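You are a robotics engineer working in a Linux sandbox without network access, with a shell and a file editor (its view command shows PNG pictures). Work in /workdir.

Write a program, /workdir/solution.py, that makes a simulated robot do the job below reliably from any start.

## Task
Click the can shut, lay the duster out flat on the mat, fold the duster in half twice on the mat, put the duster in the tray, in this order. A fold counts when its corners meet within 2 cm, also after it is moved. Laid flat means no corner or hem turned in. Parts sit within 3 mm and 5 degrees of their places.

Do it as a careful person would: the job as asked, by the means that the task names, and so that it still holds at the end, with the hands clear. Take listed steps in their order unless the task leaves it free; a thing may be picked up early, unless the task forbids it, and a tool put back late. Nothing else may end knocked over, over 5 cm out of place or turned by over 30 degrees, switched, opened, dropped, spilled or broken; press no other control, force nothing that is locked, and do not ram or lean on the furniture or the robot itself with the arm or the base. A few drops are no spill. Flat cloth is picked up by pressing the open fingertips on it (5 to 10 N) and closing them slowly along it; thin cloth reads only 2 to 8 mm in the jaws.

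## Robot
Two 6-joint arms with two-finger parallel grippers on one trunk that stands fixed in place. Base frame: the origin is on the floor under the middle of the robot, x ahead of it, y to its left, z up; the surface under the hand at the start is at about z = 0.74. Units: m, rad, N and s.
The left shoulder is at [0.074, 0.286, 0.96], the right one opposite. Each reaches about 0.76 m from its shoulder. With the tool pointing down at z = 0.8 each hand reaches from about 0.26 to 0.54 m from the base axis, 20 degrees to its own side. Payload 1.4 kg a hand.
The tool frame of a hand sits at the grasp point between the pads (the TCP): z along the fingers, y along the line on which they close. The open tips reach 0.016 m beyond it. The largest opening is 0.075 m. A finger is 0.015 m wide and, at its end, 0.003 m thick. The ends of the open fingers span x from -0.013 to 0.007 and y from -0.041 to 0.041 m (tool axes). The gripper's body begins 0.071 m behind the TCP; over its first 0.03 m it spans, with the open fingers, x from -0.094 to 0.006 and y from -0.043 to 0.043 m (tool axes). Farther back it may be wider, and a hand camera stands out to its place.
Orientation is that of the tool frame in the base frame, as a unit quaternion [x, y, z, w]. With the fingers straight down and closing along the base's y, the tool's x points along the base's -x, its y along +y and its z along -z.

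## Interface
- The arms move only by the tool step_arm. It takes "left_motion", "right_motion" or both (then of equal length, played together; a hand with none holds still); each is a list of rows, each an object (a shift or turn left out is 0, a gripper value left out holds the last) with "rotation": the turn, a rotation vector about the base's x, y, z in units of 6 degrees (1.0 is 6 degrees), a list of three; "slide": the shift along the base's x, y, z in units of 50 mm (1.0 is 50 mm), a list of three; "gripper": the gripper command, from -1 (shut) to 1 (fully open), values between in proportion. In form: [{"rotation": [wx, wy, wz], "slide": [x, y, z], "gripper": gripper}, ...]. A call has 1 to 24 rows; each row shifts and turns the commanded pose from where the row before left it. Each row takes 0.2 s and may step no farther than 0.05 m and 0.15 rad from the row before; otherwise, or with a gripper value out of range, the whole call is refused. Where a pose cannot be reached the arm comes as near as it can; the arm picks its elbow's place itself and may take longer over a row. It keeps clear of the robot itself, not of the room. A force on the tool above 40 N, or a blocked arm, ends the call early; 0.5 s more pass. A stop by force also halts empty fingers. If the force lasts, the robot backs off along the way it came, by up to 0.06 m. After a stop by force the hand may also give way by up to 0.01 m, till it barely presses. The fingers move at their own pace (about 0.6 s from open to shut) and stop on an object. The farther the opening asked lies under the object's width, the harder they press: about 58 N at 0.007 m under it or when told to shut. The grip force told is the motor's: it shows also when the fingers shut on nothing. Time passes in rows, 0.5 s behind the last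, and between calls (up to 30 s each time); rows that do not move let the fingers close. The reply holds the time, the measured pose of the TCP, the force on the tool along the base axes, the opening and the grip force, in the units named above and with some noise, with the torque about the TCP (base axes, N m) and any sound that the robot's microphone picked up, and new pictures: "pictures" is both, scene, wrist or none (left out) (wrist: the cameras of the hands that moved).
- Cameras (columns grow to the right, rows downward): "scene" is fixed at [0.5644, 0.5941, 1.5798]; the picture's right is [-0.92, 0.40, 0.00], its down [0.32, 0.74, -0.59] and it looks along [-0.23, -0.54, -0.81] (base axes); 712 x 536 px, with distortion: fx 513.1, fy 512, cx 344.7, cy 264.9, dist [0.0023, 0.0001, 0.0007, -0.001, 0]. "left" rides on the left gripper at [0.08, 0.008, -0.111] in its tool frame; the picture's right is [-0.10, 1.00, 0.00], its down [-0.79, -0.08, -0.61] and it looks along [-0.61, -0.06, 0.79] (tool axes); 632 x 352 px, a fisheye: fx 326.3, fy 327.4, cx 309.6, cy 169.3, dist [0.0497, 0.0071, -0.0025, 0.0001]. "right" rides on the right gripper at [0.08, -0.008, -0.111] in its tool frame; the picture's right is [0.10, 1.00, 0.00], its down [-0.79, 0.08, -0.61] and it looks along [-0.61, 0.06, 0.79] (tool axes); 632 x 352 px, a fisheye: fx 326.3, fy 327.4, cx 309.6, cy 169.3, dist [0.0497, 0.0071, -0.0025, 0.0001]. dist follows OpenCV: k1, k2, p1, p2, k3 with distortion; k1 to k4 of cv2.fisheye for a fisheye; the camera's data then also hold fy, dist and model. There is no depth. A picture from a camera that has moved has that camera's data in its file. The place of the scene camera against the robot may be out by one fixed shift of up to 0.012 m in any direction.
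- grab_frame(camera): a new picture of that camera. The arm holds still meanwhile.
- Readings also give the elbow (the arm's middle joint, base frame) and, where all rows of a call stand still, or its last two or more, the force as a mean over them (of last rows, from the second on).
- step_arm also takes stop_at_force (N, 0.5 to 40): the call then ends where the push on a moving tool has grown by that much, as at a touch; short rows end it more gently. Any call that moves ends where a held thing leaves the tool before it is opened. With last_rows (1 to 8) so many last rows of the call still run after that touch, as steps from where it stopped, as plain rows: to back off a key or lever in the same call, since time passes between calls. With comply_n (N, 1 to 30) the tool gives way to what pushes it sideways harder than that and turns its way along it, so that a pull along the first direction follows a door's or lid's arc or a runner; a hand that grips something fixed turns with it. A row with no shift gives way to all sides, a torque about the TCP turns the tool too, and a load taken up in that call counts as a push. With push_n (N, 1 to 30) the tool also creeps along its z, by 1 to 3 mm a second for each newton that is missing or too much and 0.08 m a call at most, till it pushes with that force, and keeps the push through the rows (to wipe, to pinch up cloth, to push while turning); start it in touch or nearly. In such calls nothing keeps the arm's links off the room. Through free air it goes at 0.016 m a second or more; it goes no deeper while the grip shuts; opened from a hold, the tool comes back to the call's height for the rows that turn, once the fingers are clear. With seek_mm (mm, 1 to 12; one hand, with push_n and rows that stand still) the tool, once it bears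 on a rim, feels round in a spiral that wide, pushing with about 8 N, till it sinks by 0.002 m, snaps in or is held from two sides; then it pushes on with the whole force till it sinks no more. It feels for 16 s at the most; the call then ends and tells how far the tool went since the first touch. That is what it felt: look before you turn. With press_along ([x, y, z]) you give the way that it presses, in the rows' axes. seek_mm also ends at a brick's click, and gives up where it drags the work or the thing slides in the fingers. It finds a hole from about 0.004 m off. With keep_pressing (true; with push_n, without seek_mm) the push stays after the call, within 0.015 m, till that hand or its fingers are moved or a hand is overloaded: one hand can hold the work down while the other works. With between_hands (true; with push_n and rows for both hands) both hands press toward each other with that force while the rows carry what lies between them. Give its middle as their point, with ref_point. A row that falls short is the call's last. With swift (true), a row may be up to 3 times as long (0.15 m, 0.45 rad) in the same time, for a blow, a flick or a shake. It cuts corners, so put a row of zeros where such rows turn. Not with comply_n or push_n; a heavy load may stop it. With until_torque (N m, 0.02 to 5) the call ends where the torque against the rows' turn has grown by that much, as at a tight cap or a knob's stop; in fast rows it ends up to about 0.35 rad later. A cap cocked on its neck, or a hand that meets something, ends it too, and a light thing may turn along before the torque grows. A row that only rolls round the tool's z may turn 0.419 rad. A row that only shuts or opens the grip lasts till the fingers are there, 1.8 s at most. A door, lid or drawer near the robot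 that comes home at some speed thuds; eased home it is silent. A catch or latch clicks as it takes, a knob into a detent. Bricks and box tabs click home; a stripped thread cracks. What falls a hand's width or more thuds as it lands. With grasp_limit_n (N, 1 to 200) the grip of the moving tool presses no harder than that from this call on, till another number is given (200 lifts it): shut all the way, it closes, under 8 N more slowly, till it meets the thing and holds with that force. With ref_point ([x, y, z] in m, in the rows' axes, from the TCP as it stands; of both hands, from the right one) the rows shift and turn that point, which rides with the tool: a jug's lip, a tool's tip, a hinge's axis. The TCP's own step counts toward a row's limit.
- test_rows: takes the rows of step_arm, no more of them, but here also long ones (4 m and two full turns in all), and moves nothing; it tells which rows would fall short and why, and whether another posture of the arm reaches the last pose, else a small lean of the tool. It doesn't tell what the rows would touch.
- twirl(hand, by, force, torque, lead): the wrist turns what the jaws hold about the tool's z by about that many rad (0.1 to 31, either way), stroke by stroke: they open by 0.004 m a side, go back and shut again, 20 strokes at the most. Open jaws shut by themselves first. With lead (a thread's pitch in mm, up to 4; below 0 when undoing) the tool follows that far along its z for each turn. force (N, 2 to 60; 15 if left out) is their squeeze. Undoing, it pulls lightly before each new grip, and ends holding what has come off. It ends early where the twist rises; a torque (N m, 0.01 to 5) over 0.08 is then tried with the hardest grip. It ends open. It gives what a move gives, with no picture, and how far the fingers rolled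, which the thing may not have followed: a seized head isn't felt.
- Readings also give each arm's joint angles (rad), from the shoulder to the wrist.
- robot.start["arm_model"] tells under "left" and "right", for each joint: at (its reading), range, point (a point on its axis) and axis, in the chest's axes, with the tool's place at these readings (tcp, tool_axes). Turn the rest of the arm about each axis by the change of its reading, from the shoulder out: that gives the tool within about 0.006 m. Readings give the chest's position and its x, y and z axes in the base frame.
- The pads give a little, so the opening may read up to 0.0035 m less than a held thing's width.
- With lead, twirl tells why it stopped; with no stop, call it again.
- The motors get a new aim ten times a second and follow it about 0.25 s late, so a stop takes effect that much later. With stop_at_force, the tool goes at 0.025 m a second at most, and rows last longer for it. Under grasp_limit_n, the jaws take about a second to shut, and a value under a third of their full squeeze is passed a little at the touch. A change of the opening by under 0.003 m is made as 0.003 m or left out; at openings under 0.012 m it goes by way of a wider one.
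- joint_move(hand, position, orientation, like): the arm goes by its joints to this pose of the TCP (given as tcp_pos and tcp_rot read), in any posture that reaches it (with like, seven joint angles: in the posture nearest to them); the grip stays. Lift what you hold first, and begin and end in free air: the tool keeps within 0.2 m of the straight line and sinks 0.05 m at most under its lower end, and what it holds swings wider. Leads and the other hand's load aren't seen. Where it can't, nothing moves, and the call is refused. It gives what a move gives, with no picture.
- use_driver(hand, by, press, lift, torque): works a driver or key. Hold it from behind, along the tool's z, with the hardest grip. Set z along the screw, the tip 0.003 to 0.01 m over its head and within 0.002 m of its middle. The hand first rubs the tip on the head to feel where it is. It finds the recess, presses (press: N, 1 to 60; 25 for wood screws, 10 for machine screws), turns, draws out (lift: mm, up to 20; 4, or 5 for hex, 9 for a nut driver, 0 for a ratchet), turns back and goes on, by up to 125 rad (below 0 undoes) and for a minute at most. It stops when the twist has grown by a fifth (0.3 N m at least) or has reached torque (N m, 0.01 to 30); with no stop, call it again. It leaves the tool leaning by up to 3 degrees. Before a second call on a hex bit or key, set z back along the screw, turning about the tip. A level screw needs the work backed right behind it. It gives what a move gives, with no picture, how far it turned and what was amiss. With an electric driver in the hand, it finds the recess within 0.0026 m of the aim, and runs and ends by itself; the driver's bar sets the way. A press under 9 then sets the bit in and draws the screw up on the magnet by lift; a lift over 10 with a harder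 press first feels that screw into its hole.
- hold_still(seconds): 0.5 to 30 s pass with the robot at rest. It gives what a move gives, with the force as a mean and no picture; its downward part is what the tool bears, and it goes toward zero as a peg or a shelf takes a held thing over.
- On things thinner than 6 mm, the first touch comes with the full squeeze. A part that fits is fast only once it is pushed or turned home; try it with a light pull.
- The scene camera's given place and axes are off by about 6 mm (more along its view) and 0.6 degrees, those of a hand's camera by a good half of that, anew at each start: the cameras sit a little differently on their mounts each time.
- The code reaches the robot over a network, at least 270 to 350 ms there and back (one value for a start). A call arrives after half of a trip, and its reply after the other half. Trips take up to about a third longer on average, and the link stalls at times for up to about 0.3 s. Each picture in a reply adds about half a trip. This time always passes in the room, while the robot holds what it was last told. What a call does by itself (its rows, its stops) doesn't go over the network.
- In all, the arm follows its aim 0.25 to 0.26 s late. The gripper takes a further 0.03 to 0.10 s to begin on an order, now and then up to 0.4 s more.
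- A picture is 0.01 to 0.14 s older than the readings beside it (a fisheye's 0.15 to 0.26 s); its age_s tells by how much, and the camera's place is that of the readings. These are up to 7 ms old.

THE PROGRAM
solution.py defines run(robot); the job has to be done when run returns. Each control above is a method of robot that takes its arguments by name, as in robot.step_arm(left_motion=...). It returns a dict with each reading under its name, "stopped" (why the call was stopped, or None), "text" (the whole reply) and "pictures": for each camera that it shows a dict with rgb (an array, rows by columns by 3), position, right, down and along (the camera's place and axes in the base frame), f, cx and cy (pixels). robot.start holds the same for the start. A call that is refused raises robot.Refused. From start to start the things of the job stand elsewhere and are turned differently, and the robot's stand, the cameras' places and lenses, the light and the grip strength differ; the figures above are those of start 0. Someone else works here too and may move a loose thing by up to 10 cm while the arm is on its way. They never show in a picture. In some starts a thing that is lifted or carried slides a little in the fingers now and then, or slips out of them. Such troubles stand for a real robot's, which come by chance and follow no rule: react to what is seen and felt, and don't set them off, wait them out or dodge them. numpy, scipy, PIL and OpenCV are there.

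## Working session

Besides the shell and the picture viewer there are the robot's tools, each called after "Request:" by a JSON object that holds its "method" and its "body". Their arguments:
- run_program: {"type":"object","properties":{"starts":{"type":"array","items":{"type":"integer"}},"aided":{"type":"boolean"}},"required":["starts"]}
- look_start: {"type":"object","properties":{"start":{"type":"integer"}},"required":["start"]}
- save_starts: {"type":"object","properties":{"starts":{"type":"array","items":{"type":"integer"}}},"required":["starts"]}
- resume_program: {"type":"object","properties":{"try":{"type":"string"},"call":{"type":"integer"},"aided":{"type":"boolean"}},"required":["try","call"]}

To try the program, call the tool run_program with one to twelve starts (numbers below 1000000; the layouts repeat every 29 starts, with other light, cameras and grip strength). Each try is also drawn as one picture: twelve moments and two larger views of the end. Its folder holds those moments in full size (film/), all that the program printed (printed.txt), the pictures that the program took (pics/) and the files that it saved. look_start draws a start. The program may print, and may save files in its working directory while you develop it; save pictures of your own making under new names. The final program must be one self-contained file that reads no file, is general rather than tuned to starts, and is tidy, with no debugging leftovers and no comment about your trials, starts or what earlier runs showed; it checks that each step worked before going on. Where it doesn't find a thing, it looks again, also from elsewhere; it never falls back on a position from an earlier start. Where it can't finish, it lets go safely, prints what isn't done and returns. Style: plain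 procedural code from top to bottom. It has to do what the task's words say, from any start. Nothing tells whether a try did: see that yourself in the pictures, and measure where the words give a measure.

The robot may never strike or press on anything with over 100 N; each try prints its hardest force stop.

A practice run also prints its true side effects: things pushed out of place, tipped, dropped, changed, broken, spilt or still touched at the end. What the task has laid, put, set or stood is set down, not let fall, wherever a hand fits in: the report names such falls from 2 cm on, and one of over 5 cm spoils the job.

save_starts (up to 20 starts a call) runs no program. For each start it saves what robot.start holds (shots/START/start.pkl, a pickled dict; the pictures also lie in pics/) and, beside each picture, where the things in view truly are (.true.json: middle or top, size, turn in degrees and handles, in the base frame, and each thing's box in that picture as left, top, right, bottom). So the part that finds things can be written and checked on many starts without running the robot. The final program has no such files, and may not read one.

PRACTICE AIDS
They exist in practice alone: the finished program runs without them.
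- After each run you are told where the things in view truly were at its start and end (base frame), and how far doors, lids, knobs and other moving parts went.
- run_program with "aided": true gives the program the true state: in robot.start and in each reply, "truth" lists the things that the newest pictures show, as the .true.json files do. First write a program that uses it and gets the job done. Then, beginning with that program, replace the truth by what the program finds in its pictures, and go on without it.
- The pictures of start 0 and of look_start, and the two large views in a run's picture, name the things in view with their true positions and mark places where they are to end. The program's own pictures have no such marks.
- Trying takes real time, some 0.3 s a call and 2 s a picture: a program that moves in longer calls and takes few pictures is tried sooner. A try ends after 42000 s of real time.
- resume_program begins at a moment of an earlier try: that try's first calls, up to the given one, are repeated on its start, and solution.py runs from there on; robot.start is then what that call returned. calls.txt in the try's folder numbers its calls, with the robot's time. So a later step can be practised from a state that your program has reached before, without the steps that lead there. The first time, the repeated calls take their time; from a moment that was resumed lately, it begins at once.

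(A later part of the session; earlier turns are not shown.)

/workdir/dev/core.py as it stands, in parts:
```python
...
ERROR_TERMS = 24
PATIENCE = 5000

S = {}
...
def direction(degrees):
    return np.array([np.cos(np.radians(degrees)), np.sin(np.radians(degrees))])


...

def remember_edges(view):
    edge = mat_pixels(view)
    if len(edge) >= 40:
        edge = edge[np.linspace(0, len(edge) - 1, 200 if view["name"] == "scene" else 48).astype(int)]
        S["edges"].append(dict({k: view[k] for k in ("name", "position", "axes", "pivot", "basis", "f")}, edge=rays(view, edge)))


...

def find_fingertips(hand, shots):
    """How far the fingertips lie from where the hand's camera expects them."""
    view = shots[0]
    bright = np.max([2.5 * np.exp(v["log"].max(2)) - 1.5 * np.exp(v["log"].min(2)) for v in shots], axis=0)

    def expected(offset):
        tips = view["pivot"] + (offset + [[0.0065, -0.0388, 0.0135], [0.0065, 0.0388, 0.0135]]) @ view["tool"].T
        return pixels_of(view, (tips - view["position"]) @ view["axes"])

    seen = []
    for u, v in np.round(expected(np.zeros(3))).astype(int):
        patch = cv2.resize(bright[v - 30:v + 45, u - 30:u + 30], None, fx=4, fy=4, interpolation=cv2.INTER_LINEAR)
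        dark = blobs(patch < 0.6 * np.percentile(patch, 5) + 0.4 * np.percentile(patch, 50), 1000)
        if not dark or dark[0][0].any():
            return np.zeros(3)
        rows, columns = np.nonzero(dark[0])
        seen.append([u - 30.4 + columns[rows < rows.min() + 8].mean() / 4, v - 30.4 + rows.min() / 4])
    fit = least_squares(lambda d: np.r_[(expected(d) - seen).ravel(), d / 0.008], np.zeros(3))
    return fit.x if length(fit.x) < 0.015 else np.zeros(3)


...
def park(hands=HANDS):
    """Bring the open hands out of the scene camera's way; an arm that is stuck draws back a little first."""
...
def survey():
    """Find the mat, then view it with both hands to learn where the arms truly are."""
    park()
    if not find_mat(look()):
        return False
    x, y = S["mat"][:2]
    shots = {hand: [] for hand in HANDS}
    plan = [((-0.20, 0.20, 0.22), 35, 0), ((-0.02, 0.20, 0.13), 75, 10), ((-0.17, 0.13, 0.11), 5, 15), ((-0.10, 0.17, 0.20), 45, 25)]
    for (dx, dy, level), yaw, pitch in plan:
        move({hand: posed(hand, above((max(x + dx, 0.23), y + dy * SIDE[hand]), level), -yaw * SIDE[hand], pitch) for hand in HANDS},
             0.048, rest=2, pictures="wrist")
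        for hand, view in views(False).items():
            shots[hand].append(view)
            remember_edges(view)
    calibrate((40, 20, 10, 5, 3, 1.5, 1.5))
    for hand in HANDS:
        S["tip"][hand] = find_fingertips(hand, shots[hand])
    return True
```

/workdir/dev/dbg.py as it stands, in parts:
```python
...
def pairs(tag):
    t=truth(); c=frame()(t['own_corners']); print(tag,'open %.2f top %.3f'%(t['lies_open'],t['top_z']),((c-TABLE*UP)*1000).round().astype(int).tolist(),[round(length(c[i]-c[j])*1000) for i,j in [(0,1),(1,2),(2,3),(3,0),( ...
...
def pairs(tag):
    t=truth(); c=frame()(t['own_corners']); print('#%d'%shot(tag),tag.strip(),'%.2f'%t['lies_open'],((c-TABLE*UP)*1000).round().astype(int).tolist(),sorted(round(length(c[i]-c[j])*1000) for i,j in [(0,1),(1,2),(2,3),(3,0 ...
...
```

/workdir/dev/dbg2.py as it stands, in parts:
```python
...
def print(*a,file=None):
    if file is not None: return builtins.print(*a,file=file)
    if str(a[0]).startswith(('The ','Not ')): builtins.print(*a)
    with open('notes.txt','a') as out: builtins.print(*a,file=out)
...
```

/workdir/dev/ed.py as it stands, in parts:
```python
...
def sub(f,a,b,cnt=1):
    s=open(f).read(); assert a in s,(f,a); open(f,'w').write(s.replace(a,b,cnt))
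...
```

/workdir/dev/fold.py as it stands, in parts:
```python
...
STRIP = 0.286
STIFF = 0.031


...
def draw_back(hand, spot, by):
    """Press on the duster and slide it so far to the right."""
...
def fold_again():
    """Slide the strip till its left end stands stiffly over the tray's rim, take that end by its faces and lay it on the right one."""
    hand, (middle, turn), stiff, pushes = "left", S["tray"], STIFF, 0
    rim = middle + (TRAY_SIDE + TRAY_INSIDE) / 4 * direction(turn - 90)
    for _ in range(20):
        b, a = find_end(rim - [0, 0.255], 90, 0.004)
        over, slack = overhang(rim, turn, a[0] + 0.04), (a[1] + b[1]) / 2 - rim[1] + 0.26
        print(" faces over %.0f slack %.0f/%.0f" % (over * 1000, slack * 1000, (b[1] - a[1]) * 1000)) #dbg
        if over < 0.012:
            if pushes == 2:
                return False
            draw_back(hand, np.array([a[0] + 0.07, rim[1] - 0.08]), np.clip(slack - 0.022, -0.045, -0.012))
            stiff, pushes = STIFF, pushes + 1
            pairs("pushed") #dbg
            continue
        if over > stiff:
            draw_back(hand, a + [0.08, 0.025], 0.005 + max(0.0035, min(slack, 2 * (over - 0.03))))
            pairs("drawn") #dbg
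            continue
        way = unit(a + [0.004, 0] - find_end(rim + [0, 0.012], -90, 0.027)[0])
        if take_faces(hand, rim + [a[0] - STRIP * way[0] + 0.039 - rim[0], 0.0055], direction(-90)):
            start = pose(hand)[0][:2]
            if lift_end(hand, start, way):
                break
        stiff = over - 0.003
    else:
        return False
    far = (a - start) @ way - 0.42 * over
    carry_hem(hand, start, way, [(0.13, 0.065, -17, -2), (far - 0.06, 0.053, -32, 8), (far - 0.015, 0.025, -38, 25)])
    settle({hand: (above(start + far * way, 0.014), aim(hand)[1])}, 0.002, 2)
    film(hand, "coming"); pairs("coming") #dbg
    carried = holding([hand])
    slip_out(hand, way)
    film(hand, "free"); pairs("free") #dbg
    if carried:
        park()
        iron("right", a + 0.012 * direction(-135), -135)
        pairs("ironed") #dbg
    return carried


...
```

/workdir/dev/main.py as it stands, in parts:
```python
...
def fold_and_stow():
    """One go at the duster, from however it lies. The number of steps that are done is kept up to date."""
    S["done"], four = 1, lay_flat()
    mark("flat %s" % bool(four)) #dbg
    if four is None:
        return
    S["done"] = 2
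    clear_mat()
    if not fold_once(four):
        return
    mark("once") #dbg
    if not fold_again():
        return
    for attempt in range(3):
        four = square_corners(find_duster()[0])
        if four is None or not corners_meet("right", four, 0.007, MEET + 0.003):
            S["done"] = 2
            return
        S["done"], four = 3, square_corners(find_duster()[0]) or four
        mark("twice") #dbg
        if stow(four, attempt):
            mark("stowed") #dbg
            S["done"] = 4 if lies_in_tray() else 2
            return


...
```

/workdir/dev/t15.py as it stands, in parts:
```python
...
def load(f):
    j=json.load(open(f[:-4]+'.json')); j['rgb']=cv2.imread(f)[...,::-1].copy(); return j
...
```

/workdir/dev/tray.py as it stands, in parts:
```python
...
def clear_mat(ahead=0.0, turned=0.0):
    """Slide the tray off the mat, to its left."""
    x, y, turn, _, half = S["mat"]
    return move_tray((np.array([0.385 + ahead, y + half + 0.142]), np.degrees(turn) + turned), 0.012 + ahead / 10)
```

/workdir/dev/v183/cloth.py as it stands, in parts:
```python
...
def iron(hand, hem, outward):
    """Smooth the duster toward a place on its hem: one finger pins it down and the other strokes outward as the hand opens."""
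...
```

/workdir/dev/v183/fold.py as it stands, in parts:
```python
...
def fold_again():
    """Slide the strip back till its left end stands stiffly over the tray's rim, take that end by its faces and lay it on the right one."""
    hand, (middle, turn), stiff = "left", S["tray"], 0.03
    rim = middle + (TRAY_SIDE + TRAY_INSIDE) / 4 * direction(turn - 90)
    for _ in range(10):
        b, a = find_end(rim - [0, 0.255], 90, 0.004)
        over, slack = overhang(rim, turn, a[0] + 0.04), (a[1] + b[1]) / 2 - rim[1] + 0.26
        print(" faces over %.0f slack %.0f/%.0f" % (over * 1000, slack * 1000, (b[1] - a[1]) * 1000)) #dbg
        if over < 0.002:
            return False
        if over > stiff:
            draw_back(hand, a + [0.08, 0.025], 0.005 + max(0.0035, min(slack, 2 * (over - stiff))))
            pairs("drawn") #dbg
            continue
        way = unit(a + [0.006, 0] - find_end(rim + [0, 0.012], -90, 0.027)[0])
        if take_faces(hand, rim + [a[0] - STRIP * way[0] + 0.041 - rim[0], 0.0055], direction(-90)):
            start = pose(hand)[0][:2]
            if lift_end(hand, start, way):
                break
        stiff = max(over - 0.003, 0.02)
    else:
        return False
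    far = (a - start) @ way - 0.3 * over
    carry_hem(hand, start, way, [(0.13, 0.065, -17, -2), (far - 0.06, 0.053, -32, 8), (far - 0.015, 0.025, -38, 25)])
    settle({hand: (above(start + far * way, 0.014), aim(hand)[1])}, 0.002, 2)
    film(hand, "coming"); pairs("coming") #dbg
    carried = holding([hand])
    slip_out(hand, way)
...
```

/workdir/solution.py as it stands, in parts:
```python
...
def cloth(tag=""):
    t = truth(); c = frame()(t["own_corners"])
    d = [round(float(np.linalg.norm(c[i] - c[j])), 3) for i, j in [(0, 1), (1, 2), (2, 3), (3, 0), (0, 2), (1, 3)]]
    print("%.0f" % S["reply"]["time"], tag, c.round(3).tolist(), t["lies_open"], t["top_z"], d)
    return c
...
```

View /workdir/tmp/a.png

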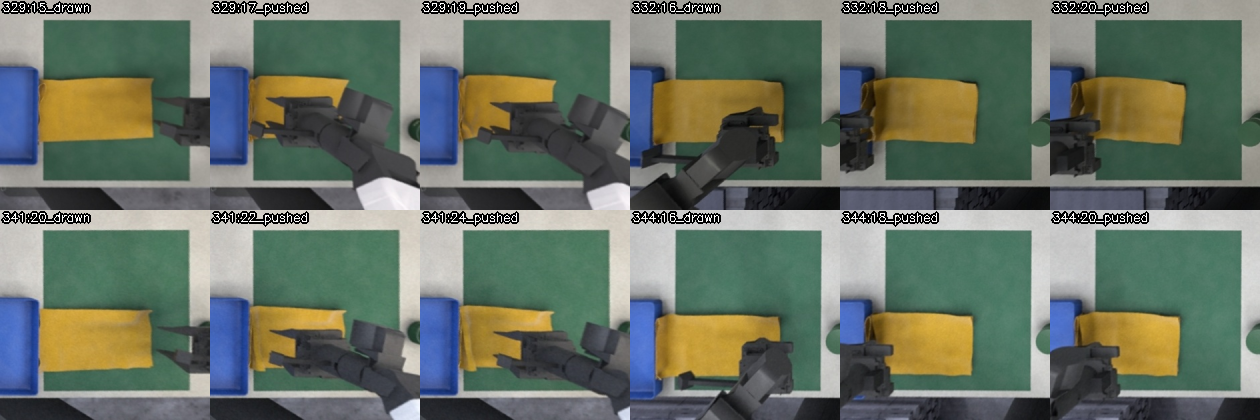

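```bash
cd /workdir; for s in 325 333 335 338; do echo "-- $s"; grep -E 'iron' runs/184_start$s/log.txt | tail -4 | cut -c1-150; grep -B3 -E 'iron<fold' runs/184_start$s/log.txt | head -3 | cut -c1-150; done; for s in 329 344; do grep draw_back runs/184_start$s/log.txt | sed -n 8,16p | cut -c1-120; done
```

```text
-- 325
582 iron<fold_again r [341 127  39] d[ 7  9 21] y-226 p37 r7.9 f[ 0  0 -2] o0.0  
573 travel<park l [216 403 228] d[4 7 2] y19 p0 r-0.6 f[-1  0 -2] o75.0 r [ 217 -410  227] d[3 0 3] y-21 p-4 r-0.3 f[-2  1 -2] o74.6  
580 travel<stand r [357 143  31] d[0 0 0] y-227 p37 r3.1 f[-2 -3 -1] o0.0   right hand out of reach, approached as far as the arm can: row 1 (row 1: t
581 settle<stand r [349 136  27] d[0 0 0] y-226 p37 r5.6 f[-2 -1  0] o0.0   right hand out of reach, approached as far as the arm can: row 1 (row 1: t
-- 333
563 press<iron r [374  93   8] d[ -6  -3 -14] y-225 p1 r1.1 f[0 0 1] o0.0  
566 iron<fold_again r [366  83   5] d[-23 -20 -15] y-225 p1 r-3.7 f[4 5 6] o72.2  
567 iron<fold_again r [373  87  51] d[-7 -3  0] y-225 p1 r0.7 f[-3 -5  1] o72.4  
559 settle<stand r [368  80  25] d[0 7 7] y-225 p-0 r4.4 f[-2 -3  0] o0.0  
560 settle<stand r [370  85  27] d[-2  5  8] y-225 p0 r3.3 f[3 4 0] o0.0  
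563 press<iron r [374  93   8] d[ -6  -3 -14] y-225 p1 r1.1 f[0 0 1] o0.0  
-- 335
448 press<iron r [375  40   3] d[  0  -2 -14] y-225 p0 r1.7 f[-1  0  3] o0.0  
450 iron<fold_again r [370  34   7] d[-20 -22 -14] y-224 p-0 r-4.5 f[3 2 6] o71.6  
452 iron<fold_again r [372  35  51] d[-2 -1  0] y-225 p-1 r1.0 f[-2 -4  0] o71.8  
444 settle<stand r [366  29  25] d[6 5 6] y-225 p-0 r4.9 f[-2 -3  1] o0.0  
445 settle<stand r [370  34  26] d[5 5 8] y-225 p-0 r3.5 f[ 1  2 -1] o0.0  
448 press<iron r [375  40   3] d[  0  -2 -14] y-225 p0 r1.7 f[-1  0  3] o0.0  
-- 338
484 press<iron r [360 -21   2] d[ -1  -6 -14] y-45 p0 r-3.3 f[-1 -1  5] o0.0  
487 iron<fold_again r [345 -34   3] d[-11 -19 -13] y-45 p-1 r0.3 f[3 3 3] o71.6  
489 iron<fold_again r [347 -27  65] d[-3 -7  0] y-45 p-1 r-2.7 f[ 0  0 -1] o71.6  
480 travel<stand r [355 -15  39] d[ 2 -6 -1] y-45 p1 r-3.5 f[1 0 1] o0.0  
481 settle<stand r [359 -21  29] d[-1 -5 -2] y-45 p0 r-3.6 f[-1  1  2] o0.0  
484 press<iron r [360 -21   2] d[ -1  -6 -14] y-45 p0 r-3.3 f[-1 -1  5] o0.0  
437 press<draw_back l [401 179   1] d[  1   3 -14] y-90 p0 r0.2 f[-1  0  6] o50.2  
440 draw_back<draw_back l [410 213   2] d[ -8  13 -14] y-90 p1 r2.5 f[ 1 -5  9] o50.2  
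442 draw_back<draw_back l [409 222   2] d[-17  16 -14] y-91 p2 r4.0 f[ 1 -5  8] o50.2  
443 draw_back<draw_back l [409 222   3] d[-25  18 -14] y-91 p2 r5.6 f[ 2 -4  8] o50.2  
444 draw_back<draw_back l [408 222   4] d[-32  19 -14] y-91 p3 r7.0 f[ 3 -4 10] o49.9  
446 draw_back<draw_back l [409 220   1] d[ -2   2 -11] y-90 p-0 r0.5 f[-3  0 10] o50.6  
447 draw_back<draw_back l [412 219  48] d[-5  4  0] y-90 p-0 r1.4 f[0 0 0] o50.2  
465 press<draw_back l [395 180   1] d[  1   2 -14] y-90 p-0 r0.2 f[-1 -1  7] o50.2  
467 draw_back<draw_back l [397 183   1] d[  0  10 -14] y-90 p1 r0.7 f[ 1 -5  6] o50.2  
462 press<draw_back l [384 230   1] d[  2   0 -14] y-90 p0 r0.2 f[-1 -1  7] o49.8  
465 draw_back<draw_back l [390 264   2] d[ -4  12 -14] y-90 p2 r1.6 f[ 2 -5  8] o49.8  
466 draw_back<draw_back l [390 274   2] d[-10  13 -14] y-90 p2 r2.8 f[ 1 -4  9] o49.8  
468 draw_back<draw_back l [390 275   3] d[-15  13 -14] y-90 p2 r3.9 f[ 2 -5  9] o49.7  
469 draw_back<draw_back l [389 274   4] d[-20  13 -14] y-90 p3 r4.9 f[ 2 -5 10] o49.7  
471 draw_back<draw_back l [390 272   1] d[ -1   3 -12] y-90 p1 r0.9 f[-3  0 10] o49.9  
472 draw_back<draw_back l [389 272  49] d[0 3 0] y-90 p1 r0.8 f[ 0  0 -1] o49.8  
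491 press<draw_back l [384 229   1] d[  2   1 -14] y-90 p0 r0.6 f[-1  0  6] o50.4  
493 draw_back<draw_back l [385 234   1] d[  1   8 -14] y-90 p1 r0.8 f[ 0 -5  8] o50.4  
```

```bash
cd /workdir/dev; python3 - <<'P'
exec(open('ed.py').read())
sub('fold.py','''        if over < 0.012:
            if pushes == 2:
                return False
            draw_back(hand, np.array([a[0] + 0.07, rim[1] - 0.08]), np.clip(slack - 0.022, -0.045, -0.012))
            stiff, pushes = STIFF, pushes + 1
            pairs("pushed") #dbg
            continue
''','''        if over < 0.002:
            return False
''')
sub('fold.py','stiff = over - 0.003','stiff = max(over - 0.003, 0.02)')
sub('fold.py','''    if carried:
        park()
        iron("right", a + 0.012 * direction(-135), -135)
        pairs("ironed") #dbg
''','')
sub('fold.py','STIFF = 0.031\n','')
sub('fold.py','hand, (middle, turn), stiff, pushes = "left", S["tray"], STIFF, 0','hand, (middle, turn), stiff = "left", S["tray"], 0.031')
sub('fold.py','for _ in range(20):','for _ in range(11):')
sub('fold.py','2 * (over - 0.03)','2 * (over - stiff)')
sub('fold.py','"""Slide the strip till its','"""Slide the strip back till its')
P
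diff v183/fold.py fold.py; cd /workdir; python3 - <<'P'
import cv2,glob,numpy as np
fs=[]
for d in ('182_start325','182_start333'):
    fs+=[cv2.imread(sorted(glob.glob('runs/%s/w*_%s.jpg'%(d,t)))[-1]) for t in ('twice','tray')]
import pickle
for d in ('183_start340','183_start338'):
    for t in ('twice','tray'):
        v=pickle.load(open(sorted(glob.glob('runs/%s/p*_%s.pkl'%(d,t)))[-1],'rb'))[0]; fs.append(v['rgb'][::-1,::-1,::-1])
fs=[f[20:300,150:490] for f in fs]
cv2.imwrite('tmp/a.png',np.vstack([np.hstack(fs[:4]),np.hstack(fs[4:])]))
P
grep -h ' gap' runs/182_start325/notes.txt runs/182_start333/notes.txt runs/183_start340/notes.txt runs/183_start338/notes.txt
```

```text
189c189
<     hand, (middle, turn), stiff = "left", S["tray"], 0.03
---
>     hand, (middle, turn), stiff = "left", S["tray"], 0.031
191c191
<     for _ in range(10):
---
>     for _ in range(11):
201,202c201,202
<         way = unit(a + [0.006, 0] - find_end(rim + [0, 0.012], -90, 0.027)[0])
<         if take_faces(hand, rim + [a[0] - STRIP * way[0] + 0.041 - rim[0], 0.0055], direction(-90)):
---
>         way = unit(a + [0.004, 0] - find_end(rim + [0, 0.012], -90, 0.027)[0])
>         if take_faces(hand, rim + [a[0] - STRIP * way[0] + 0.039 - rim[0], 0.0055], direction(-90)):
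209c209
<     far = (a - start) @ way - 0.3 * over
---
>     far = (a - start) @ way - 0.42 * over
 gap once 3 e0
 gap twice 11 e0
 gap once 1 e0
 gap twice 6 e0
 gap 6 e0
 gap 20 e0
 gap 12 e0
 gap 6 e0
 gap 6 e0
 gap 5 e0Traceback (most recent call last):
  File "<stdin>", line 4, in <module>
IndexError: list index out of range
```

View /workdir/tmp/a.png

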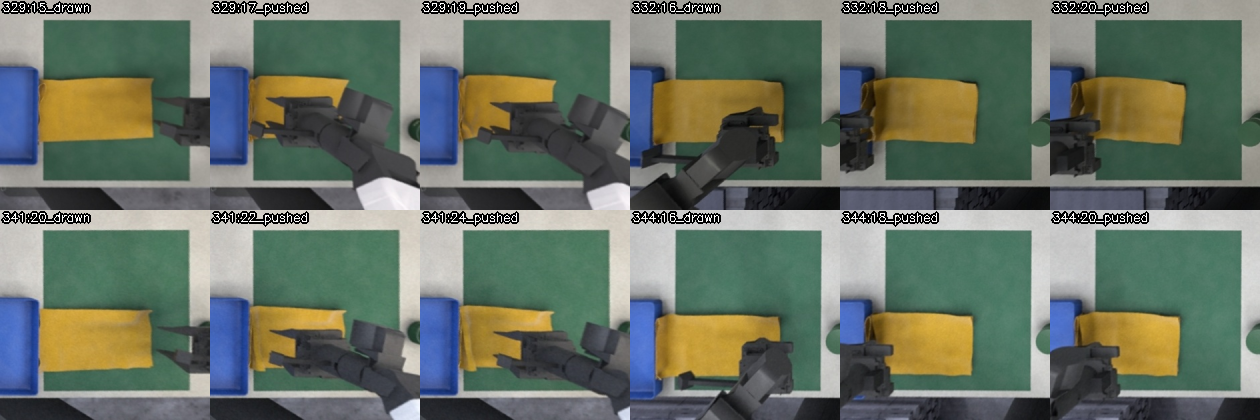

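```bash
cd /workdir; python3 - <<'P'
import cv2,glob,numpy as np,pickle
fs=[]
def add(im,t):
    im=np.ascontiguousarray(im[20:300,150:490]); cv2.putText(im,t,(3,14),0,0.5,(255,255,255),1); fs.append(im)
for d in ('182_start325','182_start333'):
    for f in sorted(glob.glob('runs/%s/w*_t*.jpg'%d)): add(cv2.imread(f),f[5:])
for d in ('183_start340','183_start338','184_start338'):
    for f in sorted(glob.glob('runs/%s/p*_t*.pkl'%d)): add(pickle.load(open(f,'rb'))[0]['rgb'][::-1,::-1,::-1],f[5:])
fs+=[fs[0]*0]*(-len(fs)%4)
cv2.imwrite('tmp/a.png',np.vstack([np.hstack(fs[k:k+4]) for k in range(0,len(fs),4)]))
P
```

```text
(no output)
```

View /workdir/tmp/a.png

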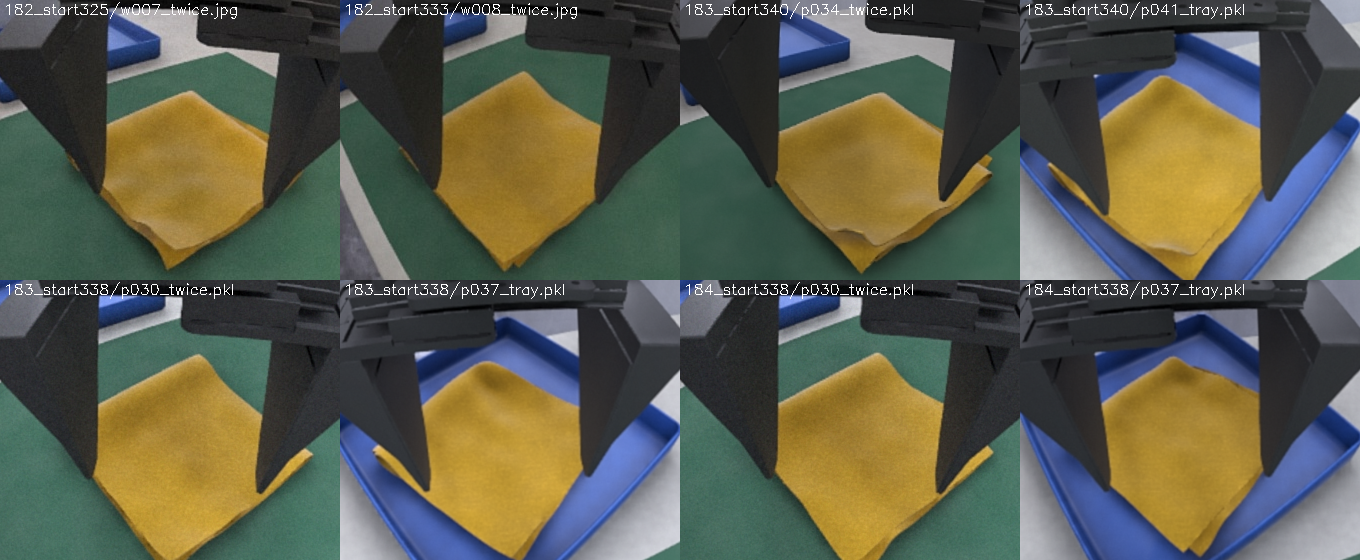

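```bash
cd /workdir; python3 - <<'P'
import glob,re,pickle,numpy as np,os
for d in sorted(glob.glob('runs/17[0-9]_*')+glob.glob('runs/18[1-4]_*')):
    if not os.path.exists(d+'/notes.txt'): continue
    t=open(d+'/notes.txt').read()
    if '== flat True' not in t or '== twice' not in t: continue
    t=t[:t.index('== twice')] if t.count('== flat True')>1 else t
    if t.count('== flat True')>1: continue
    fl=re.findall(r'flat\? (\S+) .*?(\[\(.*\)\])',t)[-1]
    ends=re.findall(r' ends (.*)\n pinch left take_side',t)
    free=re.findall(r'free \S+ (\[\[.*)',t); on=re.findall(r'onmat \S+ (\[\[.*)',t)
    ps=sorted(glob.glob(d+'/p*_side.pkl')); z=''
    if ps:
        c=pickle.load(open(ps[-1],'rb'))[2]; z=np.round((c[:,2]-0.74)*1000)
    F=np.array(eval(free[0])) if free else None
    print(d[5:],fl[0],fl[1].replace(' ',''),ends and ends[-1].replace(' ',''),'z NL,FL',z,'| top z',F[:,2] if free else '', '3d %.0f'%max(np.linalg.norm(a-b) for a in F for b in F) if free else '',re.findall(r' gap \D*(\d+)',t))
P
```

```text
181_start312 0.946 [(91,3),(91,1),(96,1),(89,1)] [(90,0),(90,2)] z NL,FL  | top z   ['1', '11', '10']
181_start313 0.969 [(89,2),(85,3),(88,3),(99,0)] [(98,1),(89,2)] z NL,FL  | top z   ['18', '14', '14']
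181_start314 0.950 [(94,3),(89,1),(99,1),(88,1)] [(93,1),(93,2)] z NL,FL  | top z   ['6', '11', '10']
181_start317 0.950 [(89,2),(91,1),(93,2),(88,2)] [(92,1),(89,4)] z NL,FL  | top z   ['3', '10', '10']
181_start318 0.965 [(85,4),(92,1),(91,2),(86,2)] [(91,2),(90,2)] z NL,FL  | top z   ['1', '2', '6']
181_start319 0.952 [(85,1),(91,3),(91,2),(102,1)] [(98,1),(90,2)] z NL,FL  | top z   ['1', '10']
181_start320 0.951 [(87,2),(90,2),(93,1),(93,4)] [(92,4),(91,2)] z NL,FL  | top z   ['5', '11', '16']
181_start321 0.952 [(92,2),(89,2),(92,3),(96,1)] [(92,2),(92,1)] z NL,FL  | top z   ['8', '13', '17']
181_start322 0.950 [(89,4),(91,3),(91,3),(92,2)] [(94,5),(91,1)] z NL,FL  | top z   ['1', '6']
182_start324 0.954 [(90,4),(89,3),(88,4),(71,7)] [(94,1),(91,2)] z NL,FL  | top z   ['7', '8', '40']
182_start325 0.967 [(88,4),(91,2),(92,1),(93,5)] [(95,2),(91,2)] z NL,FL  | top z   ['3', '11']
182_start326 0.952 [(98,0),(89,1),(89,5),(88,1)] [(89,1),(92,1)] z NL,FL  | top z   ['14', '7', '4']
182_start327 0.974 [(86,3),(90,3),(90,3),(93,2)] [(92,0),(90,3)] z NL,FL  | top z   ['19', '7', '12']
182_start329 0.947 [(87,1),(88,5),(93,2),(86,5)] [(83,6),(91,1)] z NL,FL  | top z   ['4', '5', '4']
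182_start331 0.958 [(94,3),(89,3),(90,3),(89,2)] [(95,1),(87,4)] z NL,FL  | top z   ['3', '6', '4']
182_start332 0.945 [(94,1),(87,2),(91,3),(90,3)] [(91,1),(91,2)] z NL,FL  | top z   ['2', '5', '11']
182_start333 0.958 [(86,4),(68,3),(93,2),(95,0)] [(92,1),(92,2)] z NL,FL  | top z   ['1', '6']
182_start334 0.946 [(100,1),(93,4),(91,3),(91,1)] [(100,5),(92,1)] z NL,FL  | top z   ['11', '9', '10']
183_start335 0.949 [(88,4),(91,1),(90,2),(99,5)] [(97,4),(90,2)] z NL,FL [13.  1.] | top z [ 1  5  1 12] 3d 16 ['4', '6', '6']
183_start338 0.950 [(86,4),(91,2),(92,1),(90,5)] [(89,3),(91,1)] z NL,FL [15.  1.] | top z [ 1  4  1 18] 3d 18 ['6', '6', '5']
183_start340 0.967 [(97,2),(95,2),(91,5),(71,1)] [(91,4),(93,2)] z NL,FL [17.  1.] | top z [ 1  4  1 27] 3d 29 ['6', '20', '12']
183_start341 0.948 [(87,6),(89,3),(88,2),(93,3)] [(93,1),(89,1)] z NL,FL [3. 1.] | top z [ 2  3  9 13] 3d 11 ['1', '6', '8']
183_start343 0.946 [(93,5),(90,2),(91,2),(90,1)] [(91,1),(90,2)] z NL,FL [6. 4.] | top z [ 1  9 10 12] 3d 16 ['6', '13', '11']
183_start345 0.952 [(92,3),(98,0),(92,2),(96,0)] [(94,1),(94,1)] z NL,FL [3. 1.] | top z [ 1  3  8 14] 3d 14 ['4', '12', '13']
183_start346 0.949 [(95,1),(85,3),(90,2),(93,2)] [None,(88,3)] z NL,FL [9. 1.] | top z [ 1 11  7 12] 3d 24 ['8', '11', '22']
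184_start325 0.958 [(86,3),(89,2),(93,2),(92,2)] [(92,1),(96,1)] z NL,FL [7. 1.] | top z [ 1  6 10 11] 3d 12 ['8', '11', '11']
184_start333 0.963 [(86,5),(90,2),(90,2),(95,1)] [(93,1),(90,2)] z NL,FL [2. 1.] | top z [ 2  5  8 11] 3d 9 ['2', '3', '4']
184_start335 0.962 [(91,2),(91,2),(89,3),(96,4)] [(97,1),(91,2)] z NL,FL [6. 1.] | top z [ 1  5  8 13] 3d 14 ['4', '7', '8']
184_start338 0.944 [(90,3),(90,3),(89,3),(95,1)] [(94,1),(90,2)] z NL,FL [3. 1.] | top z [1 3 6 8] 3d 17 ['4', '9', '11']
```

```bash
cd /workdir; python3 - <<'P'
import glob,re
for d in sorted(glob.glob('runs/181_*')):
    t=open(d+'/notes.txt').read()
    if t.count('== tray')<2: continue
    print('--',d[5:])
    for r in t.split('== tray')[1:]:
        out=[r.split('\n')[0]]
        for l in r.split('\n')[1:]:
            if l.startswith(' side'): out.append(l.split()[1])
            elif l.startswith('flat?'): 
                a=l.split()[1][2:4]
                if out[-1]!=a: out.append(a)
            elif l.startswith('=='): out.append('['+l[3:]+']')
            elif l.startswith(' middle'): out.append('m'+l.split()[1]+l.split()[-1].split(':')[0])
            elif l.startswith(' gap'): out.append('g'+l.split()[2]+l.split()[3])
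            elif l.startswith(' faces over'): out.append('o'+l.split()[2])
            elif 'MISS' in l: out.append('MISS')
            elif l.startswith(' faces behind'): out.append('b'+l.split()[2][:4])
            elif l.startswith('square?'): out.append('sq'+l[7:].replace(' ',','))
        print(' '.join(out))
P
```

```text
-- 181_start315
 t=99 28 88 s 92 s 93 [flat True t=300] mr1 ml-5 g2e0 [once t=393] o16/4 o0/6 MISS o5/6 o-2/8 MISS o6/8 o-2/11 MISS o6/11
 t=570 U0.44 U0.48 43 88 s 86 s 90 s 88 N 92 s 95 [flat True t=1062] mr-7 ml1 g7e2 [once t=1156] o13/0 o-2/4 b0.00 sq,0.249,[0.155,0.155] g7e0 sq,0.249,[0.155,0.155] [twice t=1235] [stowed t=1275] sq,0.237,[0.151,0.147] g7e0
-- 181_start316
 t=116 20 90 s 93 s 91 s 94 [flat True t=326] mr-2 ml-5 g18e0 [once t=422] o9/2 o5/11 o11/0 o11/0 o11/0 o11/0 o11/0
 t=580 U0.49 38 63 L 90 s 90 s 88 s 92 s 88 N 95 s 96 [flat True t=1280] mr-30 mr8 ml-6 g42e0
 t=1403 U0.47 U0.50 45 40 92 s 93 s 93 [flat True t=2105] mr11 mr2 ml-7 g12e21 [once t=2231] o17/6 o1/7 MISS o5/7 o-4/8 MISS o5/8 o-3/8 MISS o5/8
 t=2399 U0.43 U0.43 38 88 s 91 e1e3 91 s 89 NO 83 e0e1 83 s 84 NO 89 e2 88 s 93 e1 90 s 91 N 92 s 92 s 94 [flat True t=3275] mr-23 mr-13 mr-28
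-- 181_start319
 t=128 28 95 [flat True t=276] mr1 ml-6 g1e0 [once t=364] o18/7 o-0/8 b0.00 sq,0.261,[0.155,0.162] g10e0 sq,0.262,[0.156,0.162] [twice t=443] [stowed t=480] sq,0.242,[0.159,0.148]
 t=490 U0.24 23 75 L 87 s 92 s 92 s 94 [flat True t=1100] mr3 ml-6 g14e0 [once t=1191] o17/10 o-0/12 b0.00 sq,0.276,[0.165,0.162] g28e6
 t=1273 U0.28 27 91 s 87 e1e2 85 RO 91 e0e1e2 88 s 90 e2 90 NO 83 e3 80 N 93 s 95 e3 93 s 94 e3 93 N 91 s 95 s 93 s 93 [flat True t=2127] mr-1 ml-6 g1e0 [once t=2222] o14/8 o0/9 b0.00 sq,0.251,[0.16,,0.156] g32e119
 t=2306 U0.25 25 72 N 88 s 93 s 94 e1e3 92 s 93 NO 92 s 94 [flat True t=2739] mr-20 mr-12 mr-14
 t=2870 88 s 91 e1 89 s 90 s 90 L 92 s 95 e2 94 e2 93 s 92 NO 81 e1 80 N [flat False t=3330]
-- 181_start322
 t=110 21 95 [flat True t=255] mr2 ml-4 g1e4 [once t=346] o11/-2 o6/10 o3/14 b0.00 sq,0.258,[0.158,0.155] g6e0 sq,0.258,[0.158,0.155] [twice t=448] [stowed t=487] sq,0.252,[0.162,0.15,]
 t=497 U0.25 25 95 s 95 [flat True t=854] mr-31 mr-5 ml-4 g3e0 [once t=997] o11/25 o10/-1 o7/-8 MISS o7/-1 o3/-11 MISS o8/-2 o9/-0
 t=1174 U0.49 49 43 44 67 L 83 s 88 e0 88 s 75 R 90 s 92 s 90 s 93 [flat True t=2384] mr-13 mr18 mr-13
 t=2513 71 R 61 83 s 80 N 91 s 93 e2 91 s 91 e2 90 NO 84 e3 83 s 85 N 93 s 94 [flat True t=3161] mr-25 mr6 ml-3 g5e0 [once t=3284] o11/7 o-2/8 b0.00 sq,0.261,[0.159,0.154] g32e0
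-- 181_start323
 t=101 22 93 s 93 s 96 [flat True t=301] mr3 ml-4 g7e0 [once t=390] o13/3 o-1/5 MISS o5/5 o-4/4 MISS o6/4 o-5/2 MISS o6/2
 t=595 U0.41 U0.48 45 73 R 91 s 93 s 92 s 92 s 92 N 94 s 94 [flat True t=1201] mr-2 ml-3 g1e0 [once t=1293] o19/4 o-1/5 MISS o6/4 o-4/6 MISS o6/6 o12/-22 o23/-0
 t=1467 U0.47 68 N 90 s 94 [flat True t=1645] mr-0 ml-5 g2e0 [once t=1742] o22/3 o-1/4 b0.00 sq,0.240,[0.151,0.155] g18e0 sq,0.241,[0.151,0.155] [twice t=1820] [stowed t=1860] sq,0.241,[0.153,0.151] g16e0
```

```bash
cd /workdir/dev; python3 - <<'P'
exec(open('ed.py').read())
sub('main.py','MEET + 0.003','MEET - 0.003')
sub('core.py','PATIENCE = 5000','PATIENCE = 1400')
P
cat > clean.sh <<'P'
#!/bin/bash
cd /workdir/dev; cat core.py things.py can.py tray.py see.py cloth.py fold.py main.py | grep -v '#dbg$' > /tmp/clean.py; ./mk.sh /tmp/clean.py; python3 und.py
python3 - <<'Q'
import ast,re
src=open('/workdir/solution.py').read(); t=ast.parse(src)
for f in t.body:
    if isinstance(f,ast.FunctionDef):
        st={n.id for n in ast.walk(f) if isinstance(n,ast.Name) and isinstance(n.ctx,ast.Store)}|{a.arg for n in ast.walk(f) if isinstance(n,ast.arguments) for a in n.args}
        ld={n.id for n in ast.walk(f) if isinstance(n,ast.Name) and isinstance(n.ctx,ast.Load)}
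        if st-ld-{'_'}: print('unused local',f.name,st-ld-{'_'})
        if len(re.findall(r'\b'+f.name+r'\b',src))<2: print('unused fn',f.name)
    if isinstance(f,ast.Assign):
        for n in ast.walk(f):
            if isinstance(n,ast.Name) and isinstance(n.ctx,ast.Store) and len(re.findall(r'\b'+n.id+r'\b',src))<2: print('unused const',n.id)
import collections
print(collections.Counter(re.findall(r'S\["(\w+)"\]',src)))
print(len(src.split('\n')),max(map(len,src.split('\n'))))
Q
grep -nE 'print\(|open\(|#' /workdir/solution.py | grep -v '# -----'
P
chmod +x clean.sh; ./clean.sh; sed -n 355,436p core.py; cat can.py
```

```text
dups []
undefined run {'refusal'}
unused local blobs {'count'}
unused local find_fingertips {'hand'}
unused local clear_mat {'x'}
unused fn run
Counter({'mat': 29, 'reply': 14, 'can': 11, 'done': 9, 'error': 8, 'tray': 8, 'aim': 6, 'lead': 4, 'pressed': 4, 'heard': 4, 'lid_from': 4, 'tip': 3, 'sent': 3, 'robot': 3, 'white': 3, 'tray_turn': 3, 'upside_down': 3, 'lid_level': 3, 'lid_top': 3, 'mat_seen': 2, 'edges': 2, 'tray_home': 2, 'doubled': 1})
1930 149
1914:        print("The tray is not back where it stood.")
1922:        print("The robot refused a move:", refusal)
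1929:    print("Not done: " + ", ".join(missing) + "." if missing else "The job is done.")
                 y * k + 2 * dist[3] * x * y + dist[2] * (r2 + 2 * y * y)] * f + centre


def camera_pose(view, e=None):
    """The camera's true place and axes."""
    if e is None:
        e = view["basis"] @ S["error"][view["name"]]
    E = rot(e[:3])
    return view["pivot"] + e[3:] + E @ (view["position"] - view["pivot"]), E @ view["axes"]


def project(view, points):
    place, axes = camera_pose(view)
    return pixels_of(view, (np.asarray(points, float).reshape(-1, 3) - place) @ axes)


def on_plane(view, pixels, level=0.0):
    """Where pixels lie on a level plane at this height over the table."""
    place, axes = camera_pose(view)
    d = rays(view, pixels) @ axes.T
    return place[:2] + d[:, :2] * ((TABLE + level - place[2]) / np.minimum(d[:, 2], -0.02))[:, None]


def sample(image, pixels):
    q = np.asarray(pixels, np.float32)
    flat = q.reshape(len(q), -1, 2)
    return cv2.remap(image, flat, None, cv2.INTER_LINEAR, borderMode=cv2.BORDER_REPLICATE).reshape(q.shape[:-1] + image.shape[2:])


def make_view(name, reply, picture):
    """A picture with what is needed to place it, in white-balanced log colours."""
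    view = dict(picture, name=name, position=np.array(picture["position"], float))
    u, _, vt = np.linalg.svd(np.array([picture["right"], picture["down"], picture["along"]], float).T)
    view["axes"] = u @ vt
    if name == "scene":
        view["pivot"], view["basis"] = view["position"], np.diag([0.01] * 3 + [0.01] * 3)
    else:
        view["pivot"], view["tool"] = read_pose(name, reply)
        view["basis"], view["opening"] = error_basis(name, view["pivot"], view["tool"]), reply[name + "_opening"]
    x = cv2.GaussianBlur(picture["rgb"].astype(np.float32), (0, 0), 0.8) + 4
    top = x.max(2)
    pale = (x.min(2) > 0.75 * top) & (top > np.percentile(top, 60)) & (top < 250)
    if name not in S["white"] and pale.sum() > 2000:
        S["white"][name] = np.median(x[pale], axis=0)
    white = S["white"].get(name, np.ones(3, np.float32))
    view["log"] = np.log(x * (white.mean() / white)).astype(np.float32)
    return view


def colour(log, name):
    r, g, b = log.transpose(2, 0, 1)
    if name == "green":
        return (g - r > 0.3) & (g - b > 0.08)
    if name == "greenish":
        return (g - r > 0.08) & (g - b > 0.06)
    if name == "wax":
        return (r - b > 0.2) & (r - g > -0.05) & (r - g < 0.6) & (g - b > 0.12)
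    if name == "blue":
        return (b - r > 0.55) & (b - g > 0.35)
    return (r - b > 0.33) & ((r - g > 0.03) | (r > 5.45)) & (r - g < 0.6) & (g - b > 0.17)


def overhead(view, centre, half, level, cell):
    """The picture spread on a level plane: the places of the cells, their colours and which of them it covers."""
    steps = np.arange(-half, half, cell)
    grid = np.stack(np.meshgrid(steps, steps, indexing="ij"), -1) + centre[:2]
    pixels = project(view, np.c_[grid.reshape(-1, 2), np.full(len(steps) ** 2, TABLE + level)]).reshape(grid.shape)
    return grid, sample(view["log"], pixels), np.all((pixels > 1) & (pixels < np.array(view["log"].shape[1::-1]) - 2), axis=-1)


def blobs(mask, smallest):
    """The connected parts of a mask, largest first."""
    count, labels, stats, _ = cv2.connectedComponentsWithStats(mask.astype(np.uint8))
    return [labels == i for i in np.argsort(-stats[1:, 4]) + 1 if stats[i, 4] >= smallest]


def tidy(mask, size=3):
    return cv2.morphologyEx(mask.astype(np.uint8), cv2.MORPH_OPEN, np.ones((size, size), np.uint8)) > 0


def outline(mask):
    """Border pixels of a mask, and the outward direction at each."""


# ---------------------------------------------------------------- the can

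def stance(hand, places, width, posts, leans=(0, -5, 5, -10, 10, -15, 15, 20)):
    """The turn at each of these places, and one lean for all, that is easy to reach and clear of the posts."""
    def best_turn(p, lean):
        outward = heading(p - shoulder(hand))
        return min((abs(off) / 90 + 30 * max(0, 0.2 - margin(hand, p, tool(outward + off, lean)))
                    + 150 * max(0, 0.025 - clearance(hand_points(p, tool(outward + off, lean), width), posts)), outward + off)
                   for off in range(-90, 91, 15))

    options = {lean: [best_turn(p, lean) for p in places] for lean in leans}
    lean = min(leans, key=lambda lean: abs(lean) / 20 + sum(cost for cost, _ in options[lean]))
    return [tool(yaw, lean) for _, yaw in options[lean]], lean


def upside_down(view, lid, level):
    """Whether a lid shows the dark inside of its far wall."""
    away = heading(lid - camera_pose(view)[0][:2])
    arcs = [[above(lid + radius * direction(away + a), level) for a in range(-60, 61, 5)] for radius in np.arange(0.016, 0.0286, 0.001)]
    shade = sample(view["log"], project(view, arcs).reshape(len(arcs), -1, 2))[..., 1].mean(1)
    return min(shade[0], shade[-1]) - shade.min() > 0.3


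def take_lid(hand, lid, level, can):
    """Grip the lid, which lies at this height; gives the hand's lean, or None."""
    places, posts = [above(lid, level + 0.002), above(can, 0.032)], np.zeros((0, 3))
    for distance, reach in ((0.12, 0.13), (0.04, 0.025)):
        (R, _), lean = stance(hand, places, OPEN, posts)
        travel({hand: (places[0] - distance * R[:, 2], R)}, 0.1, {hand: OPEN}, pictures="wrist")
        view = hand_view(hand)
        lid, score = find_disc(view, LID, lid, reach, level + LID["height"])
        if score < 0.35:
            return None
        places[0] = above(lid, level + 0.002)
        if level == 0:
            posts = clutter(view, lid, 0.12)
    S["upside_down"] = upside_down(view, lid, level + LID["height"])
    spot = places[0] + 0.004 * R[:, 0] * [1, 1, 0]
    if lower(hand, spot, R):
        S["lid_level"] = height(hand) - level
        grip([hand], [0], grasp_limit_n=24)
    return lean if 0.05 < opening(hand) < 0.064 else None


def roomiest(hand, places, level, lean, posts):
    """The pose with this lean, at one of these places, that is freest of the posts and of the arm's limits."""
    def room(choice):
        reach = margin(hand, *choice) / 6
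        return reach if reach < 0.01 else min(reach, clearance(hand_points(*choice, OPEN), posts))

    return max(((above(xy, level), tool(yaw, lean)) for xy in places for yaw in range(-105, 166, 15)), key=room)


def turn_lid_over(hand, can, lean, posts):
    """Rest the lid on the can, take it anew leaning far back, and set it down on its edge leaning forward, so that it tips over."""
    others = posts[np.linalg.norm(posts[:, :2] - can, axis=1) > 0.075]
    places = [(x, S["mat"][1] - y) for x in (0.28, 0.32, 0.36, 0.4) for y in np.arange(0.22, 0.5, 0.03)]
    for (p, R), width in ((roomiest(hand, [can], 0.04, lean, others), OPEN), (roomiest(hand, [can], 0.045, -54, others), 0),
                          (roomiest(hand, places, 0.028, 60, np.vstack([posts, ring(can, 0.03, 0.04)])), OPEN)):
        if not (travel({hand: (p + 0.04 * UP, R)}) and lower(hand, p, R)):
            return
        grip([hand], [width] * 2, grasp_limit_n=24)
        film(hand, "over") #dbg


def seat_lid(hand, can, lean):
    """Carry the lid to the can and feel it down over the rim; gives the can's place, or None."""
    aside, level, width = 0.075, 0.085, 6
    for _ in range(6):
        (R,), _ = stance(hand, [above(can, 0.032)], 0.06, np.zeros((0, 3)), [lean])
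        side = R[:, 1] * np.sign(R[:, 1] @ (S["lid_from"][0] - above(can, 0.04)))
        travel({hand: (above(can, 0.04) + aside * side - (level - 0.04) * R[:, 2] - 0.015 * R[:, 0], R)}, 0.085, pictures="wrist")
        view, tip = hand_view(hand), pose(hand)[0][:2]
        lid, rim = find_disc(view, LID, tip, 0.02, height(hand) + LID["height"] - S["lid_level"])
        if rim < 0.3 or opening(hand) < 0.05:
            return None
        seen, rim = find_disc(view, CAN, can, 0.13)
        print("can", seen, rim, lid - tip) #dbg
        ready = rim > 0.35 and length(seen - can) < 0.025 and aside > 0
        can, aside, level = (seen, 0.075, 0.085) if rim > 0.35 else (can, 0.075 - aside, 0.18)
        if ready:
            spot = tip + find_disc(view, CAN, can, 0.01)[0] - lid
            if not travel({hand: (above(spot, 0.056), R)}, 0.085) and opening(hand) < 0.05:
                return None
            settle({hand: (above(spot, 0.047), R)}, 0.0015, 4)
            grip([hand], [0] * 8, push_n=8, seek_mm=width, press_along=[0, 0, -1])
            show("seek", [hand]) #dbg
            if length(pose(hand)[0][:2] - spot) > 0.012:
                return None
            if height(hand) - S["lid_level"] < 0.035 or width > 8:
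                return can
            width += 2
    return None


def put_lid_down(hand):
    """Set a lid that is still in the hand back on the table, and open the hand."""
    if 0.045 < opening(hand) < 0.07:
        travel({hand: (S["lid_from"][0] + 0.02 * UP, S["lid_from"][1])}, 0.085)
        shift([hand], -0.025 * UP, 0.005, stop_at_force=5)
    grip([hand], [OPEN] * 2, grasp_limit_n=200)


def clicked():
    return "snap" in S["heard"] or "click" in S["heard"]


def press_lid(hand, can):
    """Press on the lid with the fingertips, unless wax shows beside it; gives where it lies, or None."""
    R = aim(hand)[1]
    move({hand: (above(can, 0.04) - 0.045 * R[:, 2], R)}, 0.02, rest=2, pictures="wrist")
    view, S["lid_top"] = hand_view(hand), 0.048
    lid, score = find_disc(view, LID, can, 0.025, 0.045)
    if score < 0.35:
        return None
    askew = colour(overhead(view, can, 0.019, CAN["height"], 0.001)[1], "wax").mean() > 0.08
    print("askew %.2f" % colour(overhead(view, can, 0.019, CAN["height"], 0.001)[1], "wax").mean(), lid - can) #dbg
    for off in (0.004, -0.006):
        if clicked() or askew:
            break
        spot = lid + off * R[:2, 0]
        move({hand: (above(spot, 0.065), R)}, 0.02, {hand: 0.02}, rest=2)
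        settle({hand: (above(spot, 0.056), R)})
        press([hand], 0.02, 7, push_n=12, press_along=[0, 0, -1])
        for force in (21, 30):
            if not (clicked() or S["reply"]["stopped"]):
                grip([hand], [0.02] * 8, push_n=force, press_along=[0, 0, -1])
        S["lid_top"] = height(hand)
        show("press", [hand]) #dbg
        move({hand: (above(aim(hand)[0], 0.09), R)}, 0.012, rest=1)
        travel({hand: aim(hand)}, 0.05)
    return lid


def close_can():
    """Put the lid on and press till it clicks. A lid that lies loose on the can goes back to the table, to be gripped level."""
    hand, level = "right", 0.0
    for _ in range(16):
        if level == 0:
            park()
            can = search(CAN, hand)
            if can is None and "lid_from" in S:
                can, level = S["can"], 0.036
            if can is None:
                continue
            lid, posts = can if level else search(LID, hand, beside=can), clutter(look(), can, 0.4)
            if lid is None:
                continue
        lean, loose = take_lid(hand, lid, level, can), level > 0
        S["heard"], S["can"], level = "", can, 0.0
        if height(hand) < 0.02:
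            S["lid_from"] = pose(hand)
        if lean is not None and S["upside_down"]:
            turn_lid_over(hand, can, lean, posts)
        can = None if lean is None or loose or S["upside_down"] else seat_lid(hand, can, lean)
        if can is None:
            put_lid_down(hand)
            continue
        grip([hand], [OPEN] * 2, grasp_limit_n=200)
        S["can"], lid = can, press_lid(hand, can)
        if clicked():
            return True
        if lid is not None:
            level = S["lid_top"] - LID["height"]
    return False


def slide_can():
    """Slide the shut can a little to the right if it stands too close to the mat for the duster."""
    hand = "right"
    for _ in range(3):
        goal = np.array([S["can"][0], S["mat"][1] - S["mat"][4] - 0.048])
        if S["can"][1] < goal[1] + 0.01:
            break
        if take_lid(hand, S["can"], 0.031, goal) is not None:
            place = above(goal, height(hand)), pose(hand)[1]
            shift([hand], place[0] - pose(hand)[0], 0.008)
            settle({hand: place}, 0.004, 1)
            S["can"] = pose(hand)[0][:2]
        grip([hand], [OPEN] * 2, grasp_limit_n=200)
        shift([hand], 0.05 * UP, 0.02)
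```

```bash
cd /workdir/dev; python3 - <<'P'
exec(open('ed.py').read())
sub('core.py','count, labels, stats, _ = cv2','_, labels, stats, _ = cv2')
sub('core.py','def find_fingertips(hand, shots):','def find_fingertips(shots):')
sub('core.py','find_fingertips(hand, shots[hand])','find_fingertips(shots[hand])')
sub('tray.py','x, y, turn, _, half = S["mat"]','_, y, turn, _, half = S["mat"]')
sub('core.py','''def remember_edges(view):
''','''def remember_edges(view):
    """Keep the mat's edge in a view for the calibration, which goes by the first views and the latest ones."""
    del S["edges"][30:-90]
''')
s=open('core.py').read()
s='''"""Click the can shut, lay the duster flat on the mat, fold it in half twice and put it in the tray.

Lengths are in metres and angles in degrees. A pose is that of a hand's fingertips: a place and a rotation matrix.
The tray is slid aside meanwhile, where its rim holds up the duster's end for the second fold, and is put back at the end.
S holds what has been seen and sent so far.
"""

'''+s
open('core.py','w').write(s)
P
./clean.sh; cp ../solution.py clean_185.py; head -26 ../solution.py
```

```text
dups []
undefined run {'refusal'}
unused fn run
Counter({'mat': 29, 'reply': 14, 'can': 11, 'done': 9, 'error': 8, 'tray': 8, 'aim': 6, 'lead': 4, 'pressed': 4, 'heard': 4, 'lid_from': 4, 'tip': 3, 'sent': 3, 'robot': 3, 'white': 3, 'edges': 3, 'tray_turn': 3, 'upside_down': 3, 'lid_level': 3, 'lid_top': 3, 'mat_seen': 2, 'tray_home': 2, 'doubled': 1})
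1939 149
1923:        print("The tray is not back where it stood.")
1931:        print("The robot refused a move:", refusal)
1938:    print("Not done: " + ", ".join(missing) + "." if missing else "The job is done.")
"""Click the can shut, lay the duster flat on the mat, fold it in half twice and put it in the tray.

Lengths are in metres and angles in degrees. A pose is that of a hand's fingertips: a place and a rotation matrix.
The tray is slid aside meanwhile, where its rim holds up the duster's end for the second fold, and is put back at the end.
S holds what has been seen and sent so far.
"""

import cv2
import numpy as np
from scipy.optimize import least_squares
from scipy.spatial.transform import Rotation

HANDS = ("left", "right")
SIDE = {"left": 1.0, "right": -1.0}
OTHER = {"left": "right", "right": "left"}
UP = np.array([0.0, 0.0, 1.0])
TABLE = 0.74
OPEN = 0.075
DOWN_TOOL = np.diag([-1.0, 1.0, -1.0])
TIP = np.array([0.003, 0.0, 0.016])
ERROR_TERMS = 24
PATIENCE = 1400

S = {}
```

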